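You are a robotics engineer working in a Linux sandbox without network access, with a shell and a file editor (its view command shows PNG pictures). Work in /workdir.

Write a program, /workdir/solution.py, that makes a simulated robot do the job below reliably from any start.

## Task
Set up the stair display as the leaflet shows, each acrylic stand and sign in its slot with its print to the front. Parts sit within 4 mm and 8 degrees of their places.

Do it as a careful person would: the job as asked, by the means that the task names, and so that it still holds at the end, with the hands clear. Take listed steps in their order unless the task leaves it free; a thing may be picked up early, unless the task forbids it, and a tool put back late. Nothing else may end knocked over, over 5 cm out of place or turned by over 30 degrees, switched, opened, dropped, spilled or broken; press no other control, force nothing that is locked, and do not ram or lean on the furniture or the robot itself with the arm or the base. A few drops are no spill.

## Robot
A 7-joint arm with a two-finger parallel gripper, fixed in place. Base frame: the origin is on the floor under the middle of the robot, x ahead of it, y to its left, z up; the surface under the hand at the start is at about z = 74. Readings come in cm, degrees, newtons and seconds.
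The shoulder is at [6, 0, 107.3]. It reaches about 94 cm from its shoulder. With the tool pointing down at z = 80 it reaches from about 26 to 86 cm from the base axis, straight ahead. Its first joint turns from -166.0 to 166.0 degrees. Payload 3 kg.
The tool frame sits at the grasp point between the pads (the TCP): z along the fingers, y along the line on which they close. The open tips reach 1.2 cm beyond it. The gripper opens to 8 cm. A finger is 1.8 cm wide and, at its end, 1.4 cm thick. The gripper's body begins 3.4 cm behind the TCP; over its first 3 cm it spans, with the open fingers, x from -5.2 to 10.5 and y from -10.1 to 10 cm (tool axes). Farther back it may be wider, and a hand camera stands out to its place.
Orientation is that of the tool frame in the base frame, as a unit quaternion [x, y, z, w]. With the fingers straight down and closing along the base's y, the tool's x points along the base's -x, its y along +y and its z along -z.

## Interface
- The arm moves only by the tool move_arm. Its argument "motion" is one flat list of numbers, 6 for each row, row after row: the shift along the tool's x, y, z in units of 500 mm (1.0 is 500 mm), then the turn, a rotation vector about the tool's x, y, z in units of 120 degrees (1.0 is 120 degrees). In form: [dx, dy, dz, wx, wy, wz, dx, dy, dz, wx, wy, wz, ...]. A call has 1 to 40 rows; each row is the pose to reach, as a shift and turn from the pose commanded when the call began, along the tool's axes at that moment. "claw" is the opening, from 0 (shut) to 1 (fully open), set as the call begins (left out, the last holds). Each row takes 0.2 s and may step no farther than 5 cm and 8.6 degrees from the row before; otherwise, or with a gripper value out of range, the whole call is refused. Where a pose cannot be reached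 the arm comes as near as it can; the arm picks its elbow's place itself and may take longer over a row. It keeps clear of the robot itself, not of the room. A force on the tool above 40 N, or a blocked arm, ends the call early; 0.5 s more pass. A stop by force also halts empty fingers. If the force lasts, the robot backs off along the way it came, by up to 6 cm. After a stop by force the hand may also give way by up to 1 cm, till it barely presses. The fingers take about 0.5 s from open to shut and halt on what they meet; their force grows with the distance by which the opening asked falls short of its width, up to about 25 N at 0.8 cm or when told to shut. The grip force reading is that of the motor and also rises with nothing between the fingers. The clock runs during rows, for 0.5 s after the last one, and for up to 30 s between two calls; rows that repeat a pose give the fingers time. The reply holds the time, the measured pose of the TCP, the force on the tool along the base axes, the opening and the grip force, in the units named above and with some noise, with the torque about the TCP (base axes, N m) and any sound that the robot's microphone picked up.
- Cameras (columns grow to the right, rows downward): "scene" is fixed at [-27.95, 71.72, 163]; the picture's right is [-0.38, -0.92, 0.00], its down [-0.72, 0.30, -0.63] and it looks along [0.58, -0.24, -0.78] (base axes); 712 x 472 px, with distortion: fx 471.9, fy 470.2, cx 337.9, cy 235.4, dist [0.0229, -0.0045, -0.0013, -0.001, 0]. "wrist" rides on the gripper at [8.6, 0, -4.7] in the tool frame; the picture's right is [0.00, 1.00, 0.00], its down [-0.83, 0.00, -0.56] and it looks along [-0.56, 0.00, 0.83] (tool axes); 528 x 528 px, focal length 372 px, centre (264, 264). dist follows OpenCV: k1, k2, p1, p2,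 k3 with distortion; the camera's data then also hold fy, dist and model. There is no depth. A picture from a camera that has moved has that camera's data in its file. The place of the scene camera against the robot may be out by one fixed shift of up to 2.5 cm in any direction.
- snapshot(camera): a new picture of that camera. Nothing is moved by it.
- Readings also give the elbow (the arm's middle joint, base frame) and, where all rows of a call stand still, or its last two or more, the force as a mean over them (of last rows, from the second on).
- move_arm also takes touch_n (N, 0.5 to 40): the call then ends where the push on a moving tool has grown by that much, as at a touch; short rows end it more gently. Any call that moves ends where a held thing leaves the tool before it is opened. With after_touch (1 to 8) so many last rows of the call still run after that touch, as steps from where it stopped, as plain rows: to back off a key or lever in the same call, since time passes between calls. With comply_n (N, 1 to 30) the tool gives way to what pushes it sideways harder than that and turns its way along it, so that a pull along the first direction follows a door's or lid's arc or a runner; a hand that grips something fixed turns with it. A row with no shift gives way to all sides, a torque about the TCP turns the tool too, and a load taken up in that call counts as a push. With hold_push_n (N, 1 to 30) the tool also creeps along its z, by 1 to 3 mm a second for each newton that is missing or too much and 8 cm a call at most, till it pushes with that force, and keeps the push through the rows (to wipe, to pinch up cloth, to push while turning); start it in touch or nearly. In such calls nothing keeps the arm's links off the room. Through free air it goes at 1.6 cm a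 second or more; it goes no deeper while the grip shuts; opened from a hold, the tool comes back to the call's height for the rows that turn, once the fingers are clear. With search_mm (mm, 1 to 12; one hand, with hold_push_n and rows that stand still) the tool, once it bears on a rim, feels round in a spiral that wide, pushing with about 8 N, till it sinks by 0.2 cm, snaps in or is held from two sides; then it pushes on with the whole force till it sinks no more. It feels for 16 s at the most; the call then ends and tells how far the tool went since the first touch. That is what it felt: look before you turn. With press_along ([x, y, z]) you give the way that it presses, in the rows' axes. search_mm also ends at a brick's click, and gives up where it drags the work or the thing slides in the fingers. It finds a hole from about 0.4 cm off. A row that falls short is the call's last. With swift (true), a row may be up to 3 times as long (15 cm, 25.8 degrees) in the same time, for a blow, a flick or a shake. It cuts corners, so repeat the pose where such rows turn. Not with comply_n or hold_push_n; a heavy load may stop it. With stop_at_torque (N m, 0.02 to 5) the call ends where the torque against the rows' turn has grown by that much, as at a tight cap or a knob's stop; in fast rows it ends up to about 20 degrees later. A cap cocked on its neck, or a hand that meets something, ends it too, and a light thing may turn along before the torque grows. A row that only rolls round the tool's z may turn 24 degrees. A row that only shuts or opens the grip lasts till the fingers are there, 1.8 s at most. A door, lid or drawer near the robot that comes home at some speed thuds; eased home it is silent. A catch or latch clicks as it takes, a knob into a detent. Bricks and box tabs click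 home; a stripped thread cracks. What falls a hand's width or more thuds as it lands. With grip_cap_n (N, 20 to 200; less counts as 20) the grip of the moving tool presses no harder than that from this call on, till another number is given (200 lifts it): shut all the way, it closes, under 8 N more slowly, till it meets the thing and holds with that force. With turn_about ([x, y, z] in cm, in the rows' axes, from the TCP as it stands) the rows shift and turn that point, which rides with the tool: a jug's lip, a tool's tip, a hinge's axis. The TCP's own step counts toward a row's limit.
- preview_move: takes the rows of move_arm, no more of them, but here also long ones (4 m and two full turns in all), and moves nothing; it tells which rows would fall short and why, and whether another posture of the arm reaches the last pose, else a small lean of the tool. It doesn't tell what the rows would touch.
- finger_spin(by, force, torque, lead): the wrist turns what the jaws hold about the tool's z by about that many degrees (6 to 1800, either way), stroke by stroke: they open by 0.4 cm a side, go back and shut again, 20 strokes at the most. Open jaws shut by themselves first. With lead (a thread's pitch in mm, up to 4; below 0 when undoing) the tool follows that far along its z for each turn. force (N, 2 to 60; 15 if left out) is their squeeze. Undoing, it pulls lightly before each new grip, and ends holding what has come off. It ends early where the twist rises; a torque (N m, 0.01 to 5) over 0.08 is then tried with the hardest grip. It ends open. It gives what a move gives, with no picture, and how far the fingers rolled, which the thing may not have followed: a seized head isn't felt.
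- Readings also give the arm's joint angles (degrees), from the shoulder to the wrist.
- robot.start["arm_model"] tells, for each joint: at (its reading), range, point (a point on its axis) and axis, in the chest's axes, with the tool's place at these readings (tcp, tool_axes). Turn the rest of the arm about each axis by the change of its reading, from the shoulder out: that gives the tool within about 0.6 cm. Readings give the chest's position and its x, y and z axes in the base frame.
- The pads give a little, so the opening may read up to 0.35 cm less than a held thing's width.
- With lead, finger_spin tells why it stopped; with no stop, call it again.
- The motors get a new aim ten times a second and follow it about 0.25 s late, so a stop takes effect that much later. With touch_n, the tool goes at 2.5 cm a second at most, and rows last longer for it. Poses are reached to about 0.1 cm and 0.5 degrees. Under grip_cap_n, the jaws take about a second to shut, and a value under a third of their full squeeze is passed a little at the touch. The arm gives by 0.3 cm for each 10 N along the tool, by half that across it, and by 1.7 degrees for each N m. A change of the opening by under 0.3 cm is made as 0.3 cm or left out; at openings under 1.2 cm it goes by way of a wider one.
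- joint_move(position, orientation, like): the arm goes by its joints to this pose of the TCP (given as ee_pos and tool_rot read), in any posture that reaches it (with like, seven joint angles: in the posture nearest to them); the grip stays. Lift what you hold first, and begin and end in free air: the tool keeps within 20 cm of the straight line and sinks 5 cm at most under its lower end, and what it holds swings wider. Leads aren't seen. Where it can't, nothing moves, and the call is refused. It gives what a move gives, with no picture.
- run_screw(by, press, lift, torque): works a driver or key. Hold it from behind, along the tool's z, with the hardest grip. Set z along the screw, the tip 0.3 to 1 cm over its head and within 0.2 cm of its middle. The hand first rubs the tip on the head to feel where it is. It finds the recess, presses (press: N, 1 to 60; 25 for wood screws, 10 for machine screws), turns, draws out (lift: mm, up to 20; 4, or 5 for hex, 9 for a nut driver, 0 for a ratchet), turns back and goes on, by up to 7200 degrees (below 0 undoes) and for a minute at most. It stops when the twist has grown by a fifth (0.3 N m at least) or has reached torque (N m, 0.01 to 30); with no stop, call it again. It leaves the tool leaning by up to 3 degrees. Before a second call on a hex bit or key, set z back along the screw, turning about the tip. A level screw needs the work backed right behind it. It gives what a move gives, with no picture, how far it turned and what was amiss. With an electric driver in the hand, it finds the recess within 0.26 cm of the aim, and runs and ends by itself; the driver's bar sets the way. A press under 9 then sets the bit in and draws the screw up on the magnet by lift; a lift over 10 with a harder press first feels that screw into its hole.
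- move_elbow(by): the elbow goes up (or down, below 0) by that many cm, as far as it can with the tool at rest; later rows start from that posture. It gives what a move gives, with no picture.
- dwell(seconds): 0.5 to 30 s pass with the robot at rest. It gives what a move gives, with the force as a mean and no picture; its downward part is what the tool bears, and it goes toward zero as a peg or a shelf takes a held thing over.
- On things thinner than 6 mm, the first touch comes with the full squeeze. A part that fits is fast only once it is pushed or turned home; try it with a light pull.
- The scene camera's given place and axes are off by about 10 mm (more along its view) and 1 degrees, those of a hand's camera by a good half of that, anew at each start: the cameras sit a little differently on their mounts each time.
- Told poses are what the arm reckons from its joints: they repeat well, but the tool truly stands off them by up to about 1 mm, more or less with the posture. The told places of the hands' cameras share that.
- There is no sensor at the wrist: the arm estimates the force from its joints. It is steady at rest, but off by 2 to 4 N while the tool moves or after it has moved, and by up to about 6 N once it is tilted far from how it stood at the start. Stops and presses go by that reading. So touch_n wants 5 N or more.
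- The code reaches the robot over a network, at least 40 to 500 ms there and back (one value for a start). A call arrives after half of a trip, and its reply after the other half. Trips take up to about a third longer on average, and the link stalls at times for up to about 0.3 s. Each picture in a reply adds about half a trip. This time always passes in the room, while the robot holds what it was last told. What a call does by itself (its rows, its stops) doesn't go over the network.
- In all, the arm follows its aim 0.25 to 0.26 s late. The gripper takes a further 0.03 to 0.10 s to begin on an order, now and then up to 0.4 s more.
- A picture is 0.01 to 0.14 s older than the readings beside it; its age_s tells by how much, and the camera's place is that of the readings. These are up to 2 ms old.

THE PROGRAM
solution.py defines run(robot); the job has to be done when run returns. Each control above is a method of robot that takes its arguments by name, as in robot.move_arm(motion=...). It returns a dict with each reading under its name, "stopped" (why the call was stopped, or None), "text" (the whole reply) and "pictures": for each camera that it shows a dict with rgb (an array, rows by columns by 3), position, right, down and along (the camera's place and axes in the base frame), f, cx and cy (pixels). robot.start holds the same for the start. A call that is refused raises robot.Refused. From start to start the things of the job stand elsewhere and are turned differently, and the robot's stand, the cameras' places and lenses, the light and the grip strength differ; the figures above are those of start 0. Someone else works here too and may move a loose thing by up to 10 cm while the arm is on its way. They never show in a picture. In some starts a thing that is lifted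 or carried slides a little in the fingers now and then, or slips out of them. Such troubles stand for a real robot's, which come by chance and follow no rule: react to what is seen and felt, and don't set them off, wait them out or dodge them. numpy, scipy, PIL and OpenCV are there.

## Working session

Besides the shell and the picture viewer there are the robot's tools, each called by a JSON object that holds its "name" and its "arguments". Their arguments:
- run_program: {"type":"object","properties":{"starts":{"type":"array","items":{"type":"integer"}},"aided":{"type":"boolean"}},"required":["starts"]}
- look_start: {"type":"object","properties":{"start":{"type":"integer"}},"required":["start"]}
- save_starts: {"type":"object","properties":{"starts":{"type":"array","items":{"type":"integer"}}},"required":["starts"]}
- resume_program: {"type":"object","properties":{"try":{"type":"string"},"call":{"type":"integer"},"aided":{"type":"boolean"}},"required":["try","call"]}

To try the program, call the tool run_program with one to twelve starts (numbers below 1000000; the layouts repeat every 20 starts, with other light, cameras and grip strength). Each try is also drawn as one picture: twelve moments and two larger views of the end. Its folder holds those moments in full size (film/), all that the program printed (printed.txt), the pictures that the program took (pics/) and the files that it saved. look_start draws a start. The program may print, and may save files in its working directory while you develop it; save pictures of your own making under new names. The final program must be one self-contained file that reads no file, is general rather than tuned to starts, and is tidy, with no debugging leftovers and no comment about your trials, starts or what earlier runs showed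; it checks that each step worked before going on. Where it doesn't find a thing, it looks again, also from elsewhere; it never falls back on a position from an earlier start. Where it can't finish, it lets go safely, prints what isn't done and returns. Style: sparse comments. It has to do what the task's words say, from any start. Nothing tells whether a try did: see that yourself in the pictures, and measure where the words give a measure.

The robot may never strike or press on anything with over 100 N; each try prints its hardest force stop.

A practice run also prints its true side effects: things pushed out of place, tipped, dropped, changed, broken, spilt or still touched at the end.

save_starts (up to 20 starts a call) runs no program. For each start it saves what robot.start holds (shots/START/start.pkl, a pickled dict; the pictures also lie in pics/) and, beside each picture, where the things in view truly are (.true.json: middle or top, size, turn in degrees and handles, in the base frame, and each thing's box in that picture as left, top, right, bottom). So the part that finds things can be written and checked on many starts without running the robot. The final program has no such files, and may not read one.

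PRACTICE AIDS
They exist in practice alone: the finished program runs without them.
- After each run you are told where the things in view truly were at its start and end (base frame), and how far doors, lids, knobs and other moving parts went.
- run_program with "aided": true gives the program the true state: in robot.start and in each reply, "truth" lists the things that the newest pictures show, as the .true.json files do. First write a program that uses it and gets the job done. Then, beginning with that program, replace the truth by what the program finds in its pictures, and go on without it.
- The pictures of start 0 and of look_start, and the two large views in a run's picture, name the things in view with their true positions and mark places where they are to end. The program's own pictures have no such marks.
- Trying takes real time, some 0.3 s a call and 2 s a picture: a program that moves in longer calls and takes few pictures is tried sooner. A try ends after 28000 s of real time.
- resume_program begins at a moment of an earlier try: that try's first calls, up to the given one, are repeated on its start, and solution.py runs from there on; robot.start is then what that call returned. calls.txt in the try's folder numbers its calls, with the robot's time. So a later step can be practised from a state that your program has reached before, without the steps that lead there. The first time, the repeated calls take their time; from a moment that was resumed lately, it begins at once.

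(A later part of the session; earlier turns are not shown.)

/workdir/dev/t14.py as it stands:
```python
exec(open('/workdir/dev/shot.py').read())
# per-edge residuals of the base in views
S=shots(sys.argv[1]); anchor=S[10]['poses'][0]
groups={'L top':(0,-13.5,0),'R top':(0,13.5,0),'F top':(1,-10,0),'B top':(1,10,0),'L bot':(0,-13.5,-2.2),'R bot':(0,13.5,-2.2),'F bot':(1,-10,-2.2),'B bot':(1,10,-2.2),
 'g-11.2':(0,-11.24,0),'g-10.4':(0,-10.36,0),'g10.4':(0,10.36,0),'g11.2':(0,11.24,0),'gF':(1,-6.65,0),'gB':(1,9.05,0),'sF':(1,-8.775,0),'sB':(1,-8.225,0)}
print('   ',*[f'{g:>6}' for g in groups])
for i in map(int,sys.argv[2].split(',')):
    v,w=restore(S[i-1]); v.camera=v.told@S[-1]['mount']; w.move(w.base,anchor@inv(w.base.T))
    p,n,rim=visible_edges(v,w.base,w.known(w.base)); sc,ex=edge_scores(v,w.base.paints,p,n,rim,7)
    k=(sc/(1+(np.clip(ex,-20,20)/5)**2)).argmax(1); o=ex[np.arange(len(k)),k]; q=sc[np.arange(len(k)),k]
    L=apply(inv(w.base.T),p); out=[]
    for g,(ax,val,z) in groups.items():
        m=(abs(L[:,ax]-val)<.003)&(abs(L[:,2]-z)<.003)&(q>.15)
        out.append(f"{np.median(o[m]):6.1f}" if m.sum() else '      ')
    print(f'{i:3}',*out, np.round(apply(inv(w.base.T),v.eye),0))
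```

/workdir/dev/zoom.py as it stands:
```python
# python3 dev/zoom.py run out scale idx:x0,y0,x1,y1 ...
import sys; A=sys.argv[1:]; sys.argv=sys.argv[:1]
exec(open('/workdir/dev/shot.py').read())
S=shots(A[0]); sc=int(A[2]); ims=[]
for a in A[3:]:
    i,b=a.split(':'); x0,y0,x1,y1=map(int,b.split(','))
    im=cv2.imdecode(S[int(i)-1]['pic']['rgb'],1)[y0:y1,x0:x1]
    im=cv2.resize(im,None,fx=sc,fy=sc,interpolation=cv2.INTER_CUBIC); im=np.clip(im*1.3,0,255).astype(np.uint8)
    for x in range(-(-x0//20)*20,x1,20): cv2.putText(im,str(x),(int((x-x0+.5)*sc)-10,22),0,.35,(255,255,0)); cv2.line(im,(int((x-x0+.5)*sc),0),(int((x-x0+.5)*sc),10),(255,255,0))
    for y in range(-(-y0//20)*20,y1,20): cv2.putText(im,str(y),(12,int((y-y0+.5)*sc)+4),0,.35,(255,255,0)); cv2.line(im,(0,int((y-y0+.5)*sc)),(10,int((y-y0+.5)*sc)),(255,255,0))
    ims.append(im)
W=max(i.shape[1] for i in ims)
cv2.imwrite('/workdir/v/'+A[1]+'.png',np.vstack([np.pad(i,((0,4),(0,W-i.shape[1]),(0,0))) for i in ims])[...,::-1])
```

View /workdir/v/a.png

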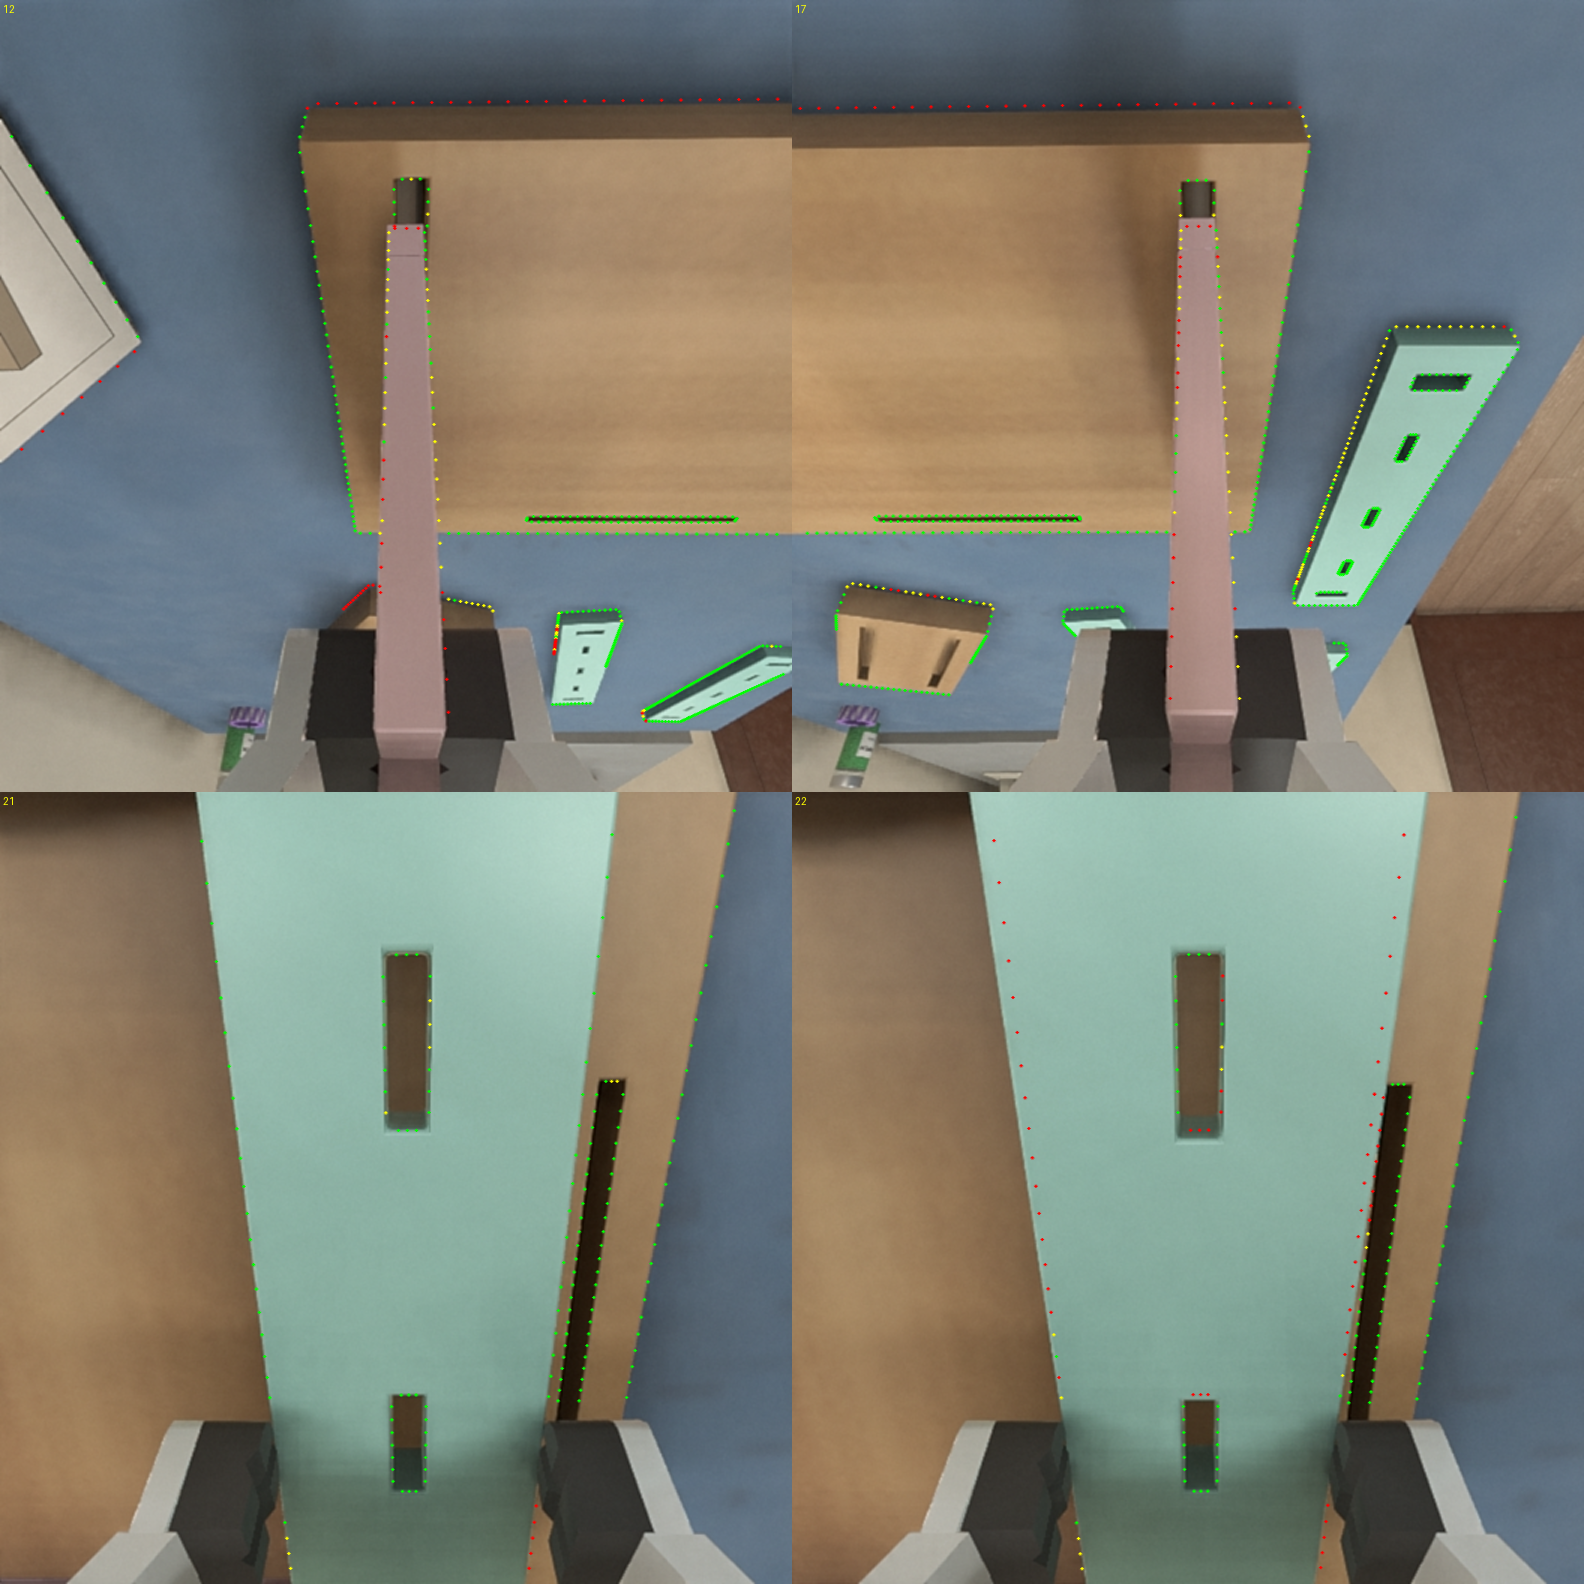

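```bash
cd /workdir && sed -i "s/; w.move(w.base,anchor@inv(w.base.T))/; w.base.T=anchor if w.base.T is None else w.base.T; w.move(w.base,anchor@inv(w.base.T))/" dev/t14.py; python3 dev/t14.py 012_start36 1,2,3,4,5,6,7,8,12,13,17,18; python3 dev/t14.py 011_start2 1,2,3,5,6,7,8,12,13,21,22;  python3 dev/t14.py 012_start0 1,2,3,5,6,7,8,12,13,14,17; python3 dev/zoom.py 012_start36 z 5 12:190,50,400,170 17:380,200,510,420
```

```text
     L top  R top  F top  B top  L bot  R bot  F bot  B bot g-11.2 g-10.4  g10.4  g11.2     gF     gB     sF     sB
  1    0.0                                             -1.4    0.2    0.1    0.1    0.1           0.4               [ 8. 33. 47.]
  2    0.0   -0.3    0.0                               -0.5    0.2    0.2   -0.1    0.2    0.0    0.3    0.1    0.5 [ 7. 12. 47.]
  3    0.1          -0.2    0.4          -1.6                  0.2    0.5    0.0    0.2    0.4   -0.2    0.6    0.1 [17. -8. 47.]
  4                                      -1.4   -0.9                        -0.2    0.9    0.3                      [ 34. -22.  47.]
  5   -0.3    0.1   -0.1                               -0.3    0.5    0.1    0.2   -0.2    0.3    0.2    0.2    0.4 [ 7. 14. 30.]
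  6   -0.3   -0.2   -0.3   -0.2                                0.1   -0.0    0.2    0.3    0.0    0.3   -0.0    0.5 [-5.  2. 25.]
  7    0.0   -0.2           0.1                 -0.5           0.1    0.3    0.0   -0.1   -0.2    0.3   -0.2    0.5 [  5. -15.  26.]
  8    0.0   -0.2   -0.4    0.2                                0.2    0.2    0.1   -0.2    0.2   -0.2    0.1    0.3 [ 8. -2. 23.]
 12   -0.4          -0.2                               -2.9    0.2   -0.7                        -0.9    0.5    0.3 [-11.  16.  13.]
 13    0.9           1.0                               -7.0                                             -0.5    1.5 [-11.  16.  16.]
 17          -1.4    1.0                               -6.0                 -3.9    3.7           2.1   -1.0    1.7 [10. 16. 13.]
 18          -1.3    0.9                               -5.6                                             -0.7    1.5 [11. 16. 16.]
     L top  R top  F top  B top  L bot  R bot  F bot  B bot g-11.2 g-10.4  g10.4  g11.2     gF     gB     sF     sB
  1                                      -0.5   -1.1                                                                [ 15. -39.  48.]
  2   -0.2    0.0          -0.1                 -2.7           0.3    0.1    0.2    0.3   -0.1    0.3   -0.1    0.4 [  7. -19.  48.]
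  3   -0.1   -0.1    0.1    0.1                                0.1    0.0    0.1    0.2    0.1    0.2    0.1    0.2 [-10.  -5.  48.]
  5   -0.3   -0.2          -0.1                 -0.7           0.1    0.1    0.1    0.2    0.1    0.2    0.1    0.1 [ -2. -15.  30.]
  6   -0.4   -0.4   -0.3    0.1                                0.2    0.1   -0.1    0.2    0.0   -0.2    0.0    0.1 [ 5.  0. 25.]
  7   -0.5    0.1   -0.0                               -5.1    0.4   -0.0    0.2   -0.2   -0.0    0.3    0.0    0.4 [ 4. 15. 26.]
  8    0.1    0.1    0.1    0.1                               -0.4    0.5    0.3    0.1   -0.2   -0.1   -0.3    0.4 [-8.  3. 23.]
 12    0.5           0.2                               -3.2    0.7    1.8                         0.0   -0.2    0.8 [-11.  17.  14.]
 13    0.8           0.7                               -4.4                                             -0.6    1.3 [-11.  16.  18.]
 21          -1.3          -1.4                                             -1.2          -0.9    1.0               [ 5.  6. 20.]
 22          -0.6   -0.2   -1.4                                                                         -0.8    0.9 [ 5.  7. 23.]
     L top  R top  F top  B top  L bot  R bot  F bot  B bot g-11.2 g-10.4  g10.4  g11.2     gF     gB     sF     sB
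  1                                             -1.9                                                                [-20. -40.  48.]
  2          -0.1           0.4   -0.7          -2.9          -0.2    0.2    0.2    0.1    0.2   -0.3    0.3   -0.1 [-16. -18.  48.]
  3           0.1    0.1    0.1   -2.8                         0.0    0.1    0.2    0.1    0.0   -0.0   -0.0    0.3 [-21.   3.  48.]
  5   -0.3    0.2           0.2                 -0.2           0.1   -0.2    0.4   -0.1   -0.1    0.0   -0.1    0.2 [-10. -13.  30.]
  6   -0.3   -0.2    0.1   -0.1                                0.1    0.0    0.1   -0.0   -0.2    0.1   -0.4    0.3 [ 5. -4. 25.]
  7   -0.1   -0.1   -0.4                                0.1   -0.4    0.1    0.1    0.2    0.4   -0.5    0.4   -0.1 [-6. 14. 26.]
  8   -0.1   -0.5   -0.1   -0.0                               -0.0    0.2   -0.1    0.0   -0.2   -0.2   -0.2    0.3 [ 8.  3. 23.]
 12                         0.1   -6.8                        -1.0                                      -0.2    0.1 [-17.   6.  19.]
 13                         0.3   -0.9                        -0.1                        -0.3   -0.6   -0.3    0.1 [-17.   6.  18.]
 14                  0.5   -0.2   -1.0                         0.0                        -1.0   -0.0   -1.1    0.9 [-17.   6.  18.]
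 17                  0.2   -0.2   -4.1                                       0.2   -0.3           0.3   -0.7    0.6 [-18.   6.  21.]
```

View /workdir/v/z.png

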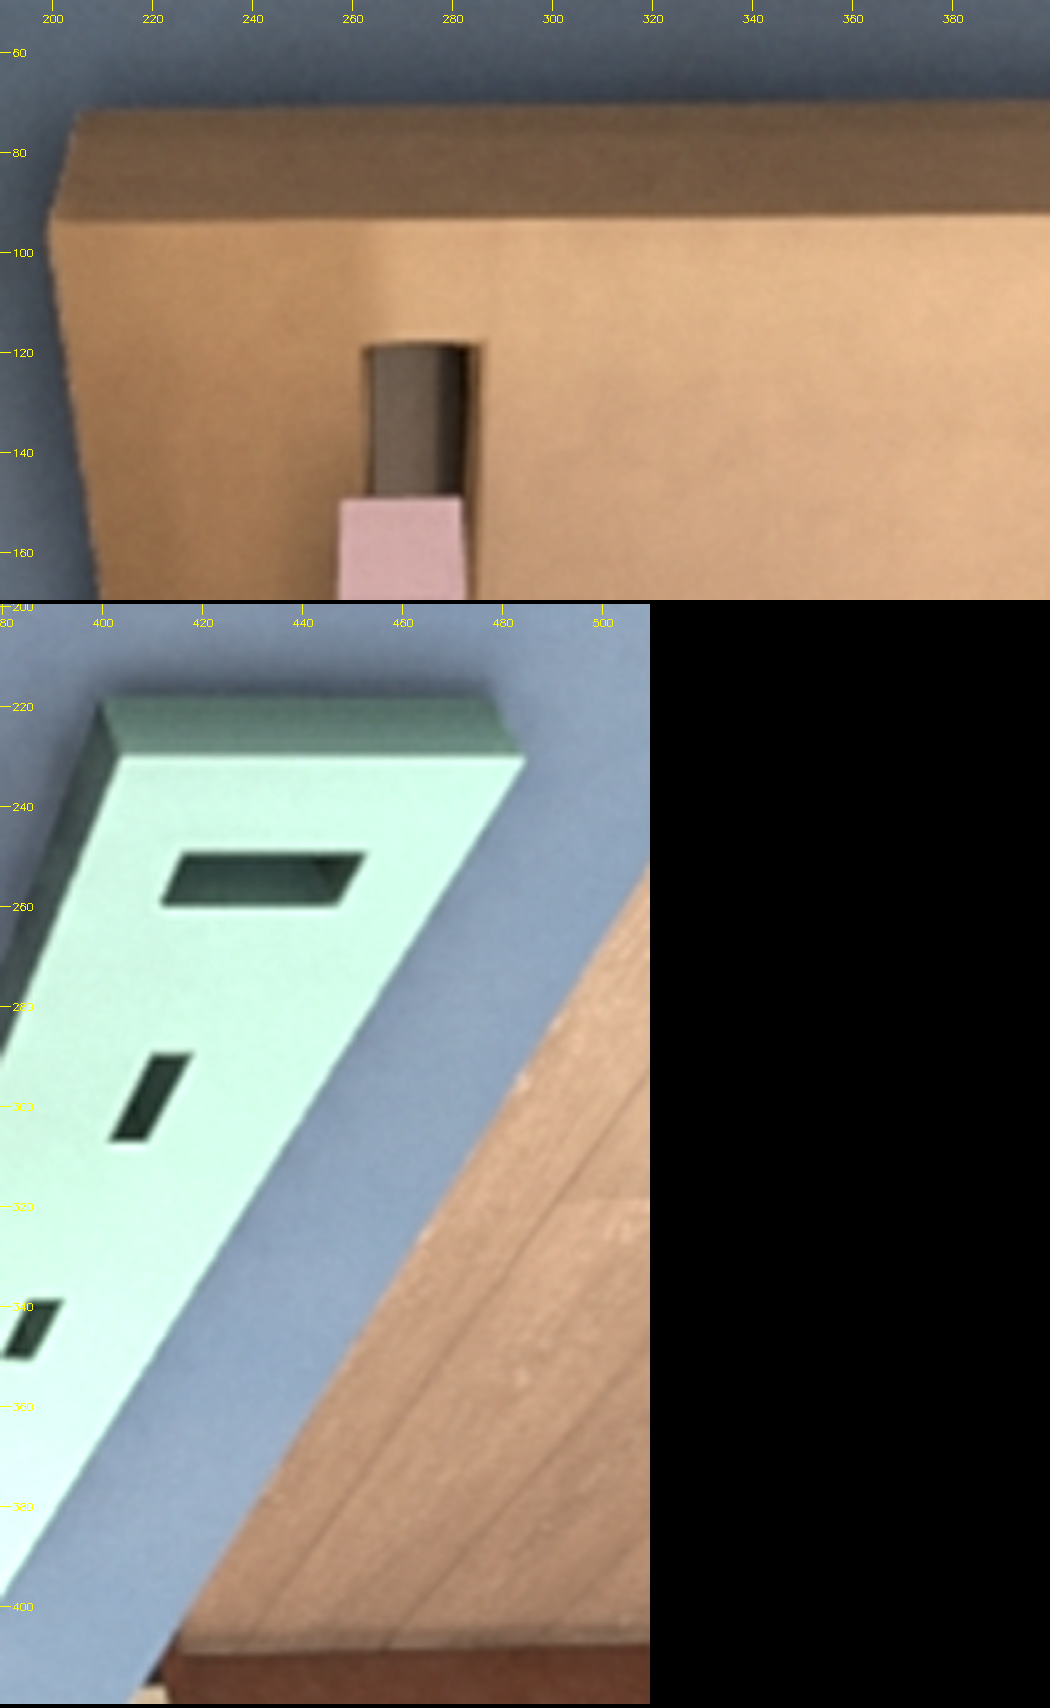

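```bash
cd /workdir; wc -l dev/src/* dev/debug.py; cat dev/build.sh; cat dev/src/10_core* dev/src/15_parts*
```

```text
  180 dev/src/10_core.py
   54 dev/src/15_parts.py
  365 dev/src/20_vision.py
  124 dev/src/30_arm.py
  131 dev/src/40_grasp.py
  153 dev/src/50_world.py
  116 dev/src/60_hand.py
  259 dev/src/70_find.py
  308 dev/src/80_job.py
   67 dev/debug.py
 1757 total
#!/bin/bash
cd /workdir
if [ "$1" = final ]; then cat dev/src/*.py > solution.py; else cat dev/src/*.py dev/debug.py $2 > solution.py; fi
python3 -c "import ast;ast.parse(open('solution.py').read())" && wc -l solution.py
"""Sets up the stair display as its leaflet shows. Lengths are in cm, poses are 4x4 matrices."""
import copy
import itertools
from collections import namedtuple

import cv2
import numpy as np
from scipy.ndimage import gaussian_filter1d, maximum_filter, maximum_filter1d
from scipy.optimize import least_squares, linear_sum_assignment
from scipy.spatial import ConvexHull, cKDTree
from scipy.spatial.transform import Rotation

TABLE = 74.0
X, Y, Z = np.eye(3)


# ---------------------------------------------------------------- geometry

def rot(v):
    return cv2.Rodrigues(np.asarray(v, float))[0]


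def rotvec(R):
    return Rotation.from_matrix(R[:3, :3]).as_rotvec()


def pose(p=(0, 0, 0), R=np.eye(3)):
    T = np.eye(4)
    T[:3, :3], T[:3, 3] = R, p
    return T


def shift(x, y, z):
    return pose((x, y, z))


def turn(axis, degrees):
    return pose(R=rot(np.radians(degrees) * np.asarray(axis)))


def inv(T):
    return pose(-T[:3, 3] @ T[:3, :3], T[:3, :3].T)


def apply(T, points):
    return points @ T[:3, :3].T + T[:3, 3]


def unit(v):
    return v / np.maximum(np.linalg.norm(v, axis=-1, keepdims=True), 1e-9)


def apart(A, B):
    """Distance and angle (degrees) between two poses."""
    return np.linalg.norm(A[:3, 3] - B[:3, 3]), np.degrees(np.linalg.norm(rotvec(inv(A) @ B)))


def blend(A, B, t):
    return pose(A[:3, 3] + t * (B[:3, 3] - A[:3, 3]), A[:3, :3] @ rot(t * rotvec(inv(A) @ B)))


def wrap(degrees):
    return (degrees + 180) % 360 - 180


def heading(T):
    return np.degrees(np.arctan2(T[1, 0], T[0, 0]))


def level(T, z):
    return shift(T[0, 3], T[1, 3], z) @ turn(Z, heading(T))


def rectangle(w, h, x=0.0, y=0.0):
    return np.array([(-w, -h), (w, -h), (w, h), (-w, h)]) / 2 + (x, y)


def prism(polygon, half):
    return np.array([(x, y, z) for z in (-half, half) for x, y in polygon])


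def box_corners(box):
    return np.array(list(itertools.product(*np.reshape(box, (3, 2)))), float)


def planes_of(corners):
    return np.unique(ConvexHull(corners).equations.round(5), axis=0)


def ray_entry(planes, origin, rays):
    """Where origin + t * ray enters a convex solid; inf for a miss."""
    rate = rays @ planes[:, :3].T
    t = -(planes[:, :3] @ origin + planes[:, 3]) / np.where(abs(rate) < 1e-9, 1e-9, rate)
    enter = np.where(rate <= -1e-9, t, 0).max(1)
    leave = np.where(rate > -1e-9, t, np.inf).min(1)
    return np.where(enter < leave, enter, np.inf)


class Shape:
    """A union of convex pieces, with points on its edges and faces. Slots open in its top."""

    def __init__(self, pieces, slots=(), step=.3):
        self.pieces = [planes_of(p) for p in pieces]
        self.corners = np.vstack(pieces)
        self.low, self.high = self.corners.min(0), self.corners.max(0)
        self.middle = (self.low + self.high) / 2
        self.radius = np.linalg.norm(self.high - self.low) / 2
        edges, points, faces = [], [self.corners], []
        for k, corners in enumerate(pieces):
            hull = ConvexHull(corners)
            for i, near in enumerate(hull.neighbors):
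                a, b, c = corners[hull.simplices[i]]
                points.append(self.spread(a, b, c, 1.6 * step))
                faces.append((a, b, c, hull.equations[i, :3]))
                for j in near[near > i]:
                    n, m = hull.equations[[i, j], :3]
                    if n @ m < .9999:
                        ends = corners[np.intersect1d(hull.simplices[i], hull.simplices[j])]
                        edges += [e for e in self.edge(*ends, n, m, step) if self.distance(e[0][None], k)[0] > .02]
        self.edges = np.array(edges)
        self.points = np.vstack(points + [self.edges[:, 0]])
        self.points = self.points[np.unique((self.points / (.7 * step)).round(), axis=0, return_index=True)[1]]
        self.skin = self.scatter(np.array(faces), 160)
        rims = [np.c_[s, np.full(4, self.high[2])] for s in slots]
        self.rims = np.reshape([e for r in rims for a, b in zip(r, np.roll(r, -1, 0))
                                for e in self.edge(a, b, Z, np.cross(Z, unit(b - a)), .7 * step, .1)], (-1, 4, 3))

    @staticmethod
    def edge(a, b, n, m, step, margin=0.0):
        way = unit(b - a)
        a, b = a + margin * way, b - margin * way
        count = max(3, round(np.linalg.norm(b - a) / step))
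        return [(a + (b - a) * (i + .5) / count, way, n, m) for i in range(count)]

    @staticmethod
    def spread(a, b, c, step):
        n = int(max(np.linalg.norm(b - a), np.linalg.norm(c - a)) / step) + 1
        u, v = np.mgrid[:n + 1, :n + 1].reshape(2, -1, 1) / n
        return (a + u * (b - a) + v * (c - a))[(u + v <= 1)[:, 0]]

    def scatter(self, faces, count):
        """Points spread evenly over the outer faces, with their normals."""
        area = np.cumsum(np.linalg.norm(np.cross(faces[:, 1] - faces[:, 0], faces[:, 2] - faces[:, 0]), axis=1))
        i = np.arange(count) + .5
        a, b, c, n = faces[np.searchsorted(area, area[-1] * i / count)].transpose(1, 0, 2)
        u, v = np.sqrt(i * .7549 % 1)[:, None], (i * .5698 % 1)[:, None]
        points = a + u * (b - a) + u * v * (c - b)
        return np.stack([points, n], 1)[self.distance(points + .02 * n) > 0]

    def distance(self, points, skip=None):
        found = [(points @ p[:, :3].T + p[:, 3]).max(1) for k, p in enumerate(self.pieces) if k != skip]
        return np.min(found, axis=0) if found else np.full(len(points), np.inf)

    def entry(self, origin, rays):
        return np.min([ray_entry(p, origin, rays) for p in self.pieces], axis=0)


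class Body:
    def __init__(self, name, shape, paints, T=None):
        self.name, self.shape, self.paints, self.T = name, shape, paints, T
        self.host = self.seat = None
        self.doubts = 0.0

    def sit(self, seat):
        self.seat, self.host, self.T = seat, seat.host, seat.T

    @property
    def root(self):
        return self.host.root if self.host else self

    @property
    def middle(self):
        return apply(self.T, self.shape.middle)

    @property
    def corners(self):
        return apply(self.T, self.shape.corners)

    def at(self, T):
        return Body(self.name, self.shape, self.paints, T)


# ---------------------------------------------------------------- the parts
# Flat parts have x across, y up and z out of the printed face; blocks and shelves have z up.

UPRIGHT = turn(X, 90)


def tongue(x, y0, y1, width, half, taper=.25, bevel=.15):
    """A tab from y0 to its chamfered end at y1."""
    waist = y1 + taper * np.sign(y0 - y1)
    return np.array([(x + sx * (width / 2 - cut), y, sz * (half - cut)) for sx in (-1, 1) for sz in (-1, 1)
                     for y, cut in ((y0, 0), (waist, 0), (y1, bevel))])


def block(w, d, h, slots, step=.5):
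    return Shape([box_corners((-w / 2, w / 2, -d / 2, d / 2, -h, 0))], slots, step)


def stand(right, left=None):
    outline = [(1.8, 1), *right, *[(-x, y) for x, y in (left or right)], (-1.8, 1)]
    return Shape([prism(outline, .25), tongue(0, 1, 0, 2, .25)], step=.2)


STEPS = ((-5.2, 3.0), (0.0, 6.6), (5.2, 10.2))
TRAY_SLOTS = [(x, y) for y in (-10.5, -3, 4.5) for x in (-8, 0, 8)]
BASE = block(27, 20, 2.2, [rectangle(.88, 15.7, x, 1.2) for x in (-10.8, 10.8)] + [rectangle(10.09, .55, 0, -8.5)])
TRAY = block(23, 28, 2.0, [])
RACK = block(20, 10, 2.2, [])
SHELF = block(25.6, 4.4, 1.0, [rectangle(.92, 2.11, x) for x in (-10.8, 10.8)]
              + [rectangle(2.09, .55, x) for x in (-6.4, 0, 6.4)], .4)
PANEL = Shape([tongue(0, 3, 0, 15.6, .4, .3, .2)]
              + [prism(rectangle(5.2, h - 3, x, h / 2 + 1.5), .4) for x, h in STEPS[1:]]
              + [tongue(x - .2, h, h + 1, 2, .4, .3, .2) for x, h in STEPS], step=.35)
PLATE = Shape([tongue(0, 4, 0, 10, .25)], step=.25)
STANDS = {
    "cloud": stand([(2.36, 3.22), (2.24, 3.84), (.97, 5.05), (.3, 5.35)]),
    "star": stand([(2.29, 4.35), (.15, 5.96)]),
    "fish": stand([(2.38, 2.65), (2.36, 4.78), (.16, 5.35)], [(2.28, 3.55), (2.12, 4.33), (1.47, 5.05), (.66, 5.35)]),
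    "cat": stand([(2.06, 3.6), (1.79, 5.84), (1.58, 6.0)]),
    "rabbit": stand([(2.07, 3.7), (1.92, 4.16), (1.14, 6.26), (.81, 6.48)]),
    "bear": stand([(2.05, 3.58), (1.98, 5.03), (1.77, 5.47), (1.26, 5.68)]),
    "frog": stand([(2.05, 3.58), (1.98, 5.0), (1.77, 5.45), (1.2, 5.7)]),
    "price": stand([(2.38, 1), (2.38, 5.38)]),
    "bird": stand([(2.06, 3.66), (1.88, 4.43), (1.25, 5.06), (.4, 5.36)]),
}
LEAFLET = Shape([prism(rectangle(42, 29.7, 0, 14.85), .1)], step=.8)

# The outer side and the end of each fingertip, as the wrist camera sees them with the hand open.
TIPS = Shape([box_corners((-.88, .88, y, y + 1.18, -.3, .99)) for y in (-5.43, 4.25)], step=.08)
TIPS.edges = np.array([e for e in TIPS.edges if e[0, 0] > .87 and (abs(e[0, 1]) > 5.42 or e[0, 2] > .98)])

# The leaflet's rows from the front to the back, each from left to right.
ROWS = (("frog", "price", "bird"), ("cat", "rabbit", "bear"), ("cloud", "star", "fish"))
```

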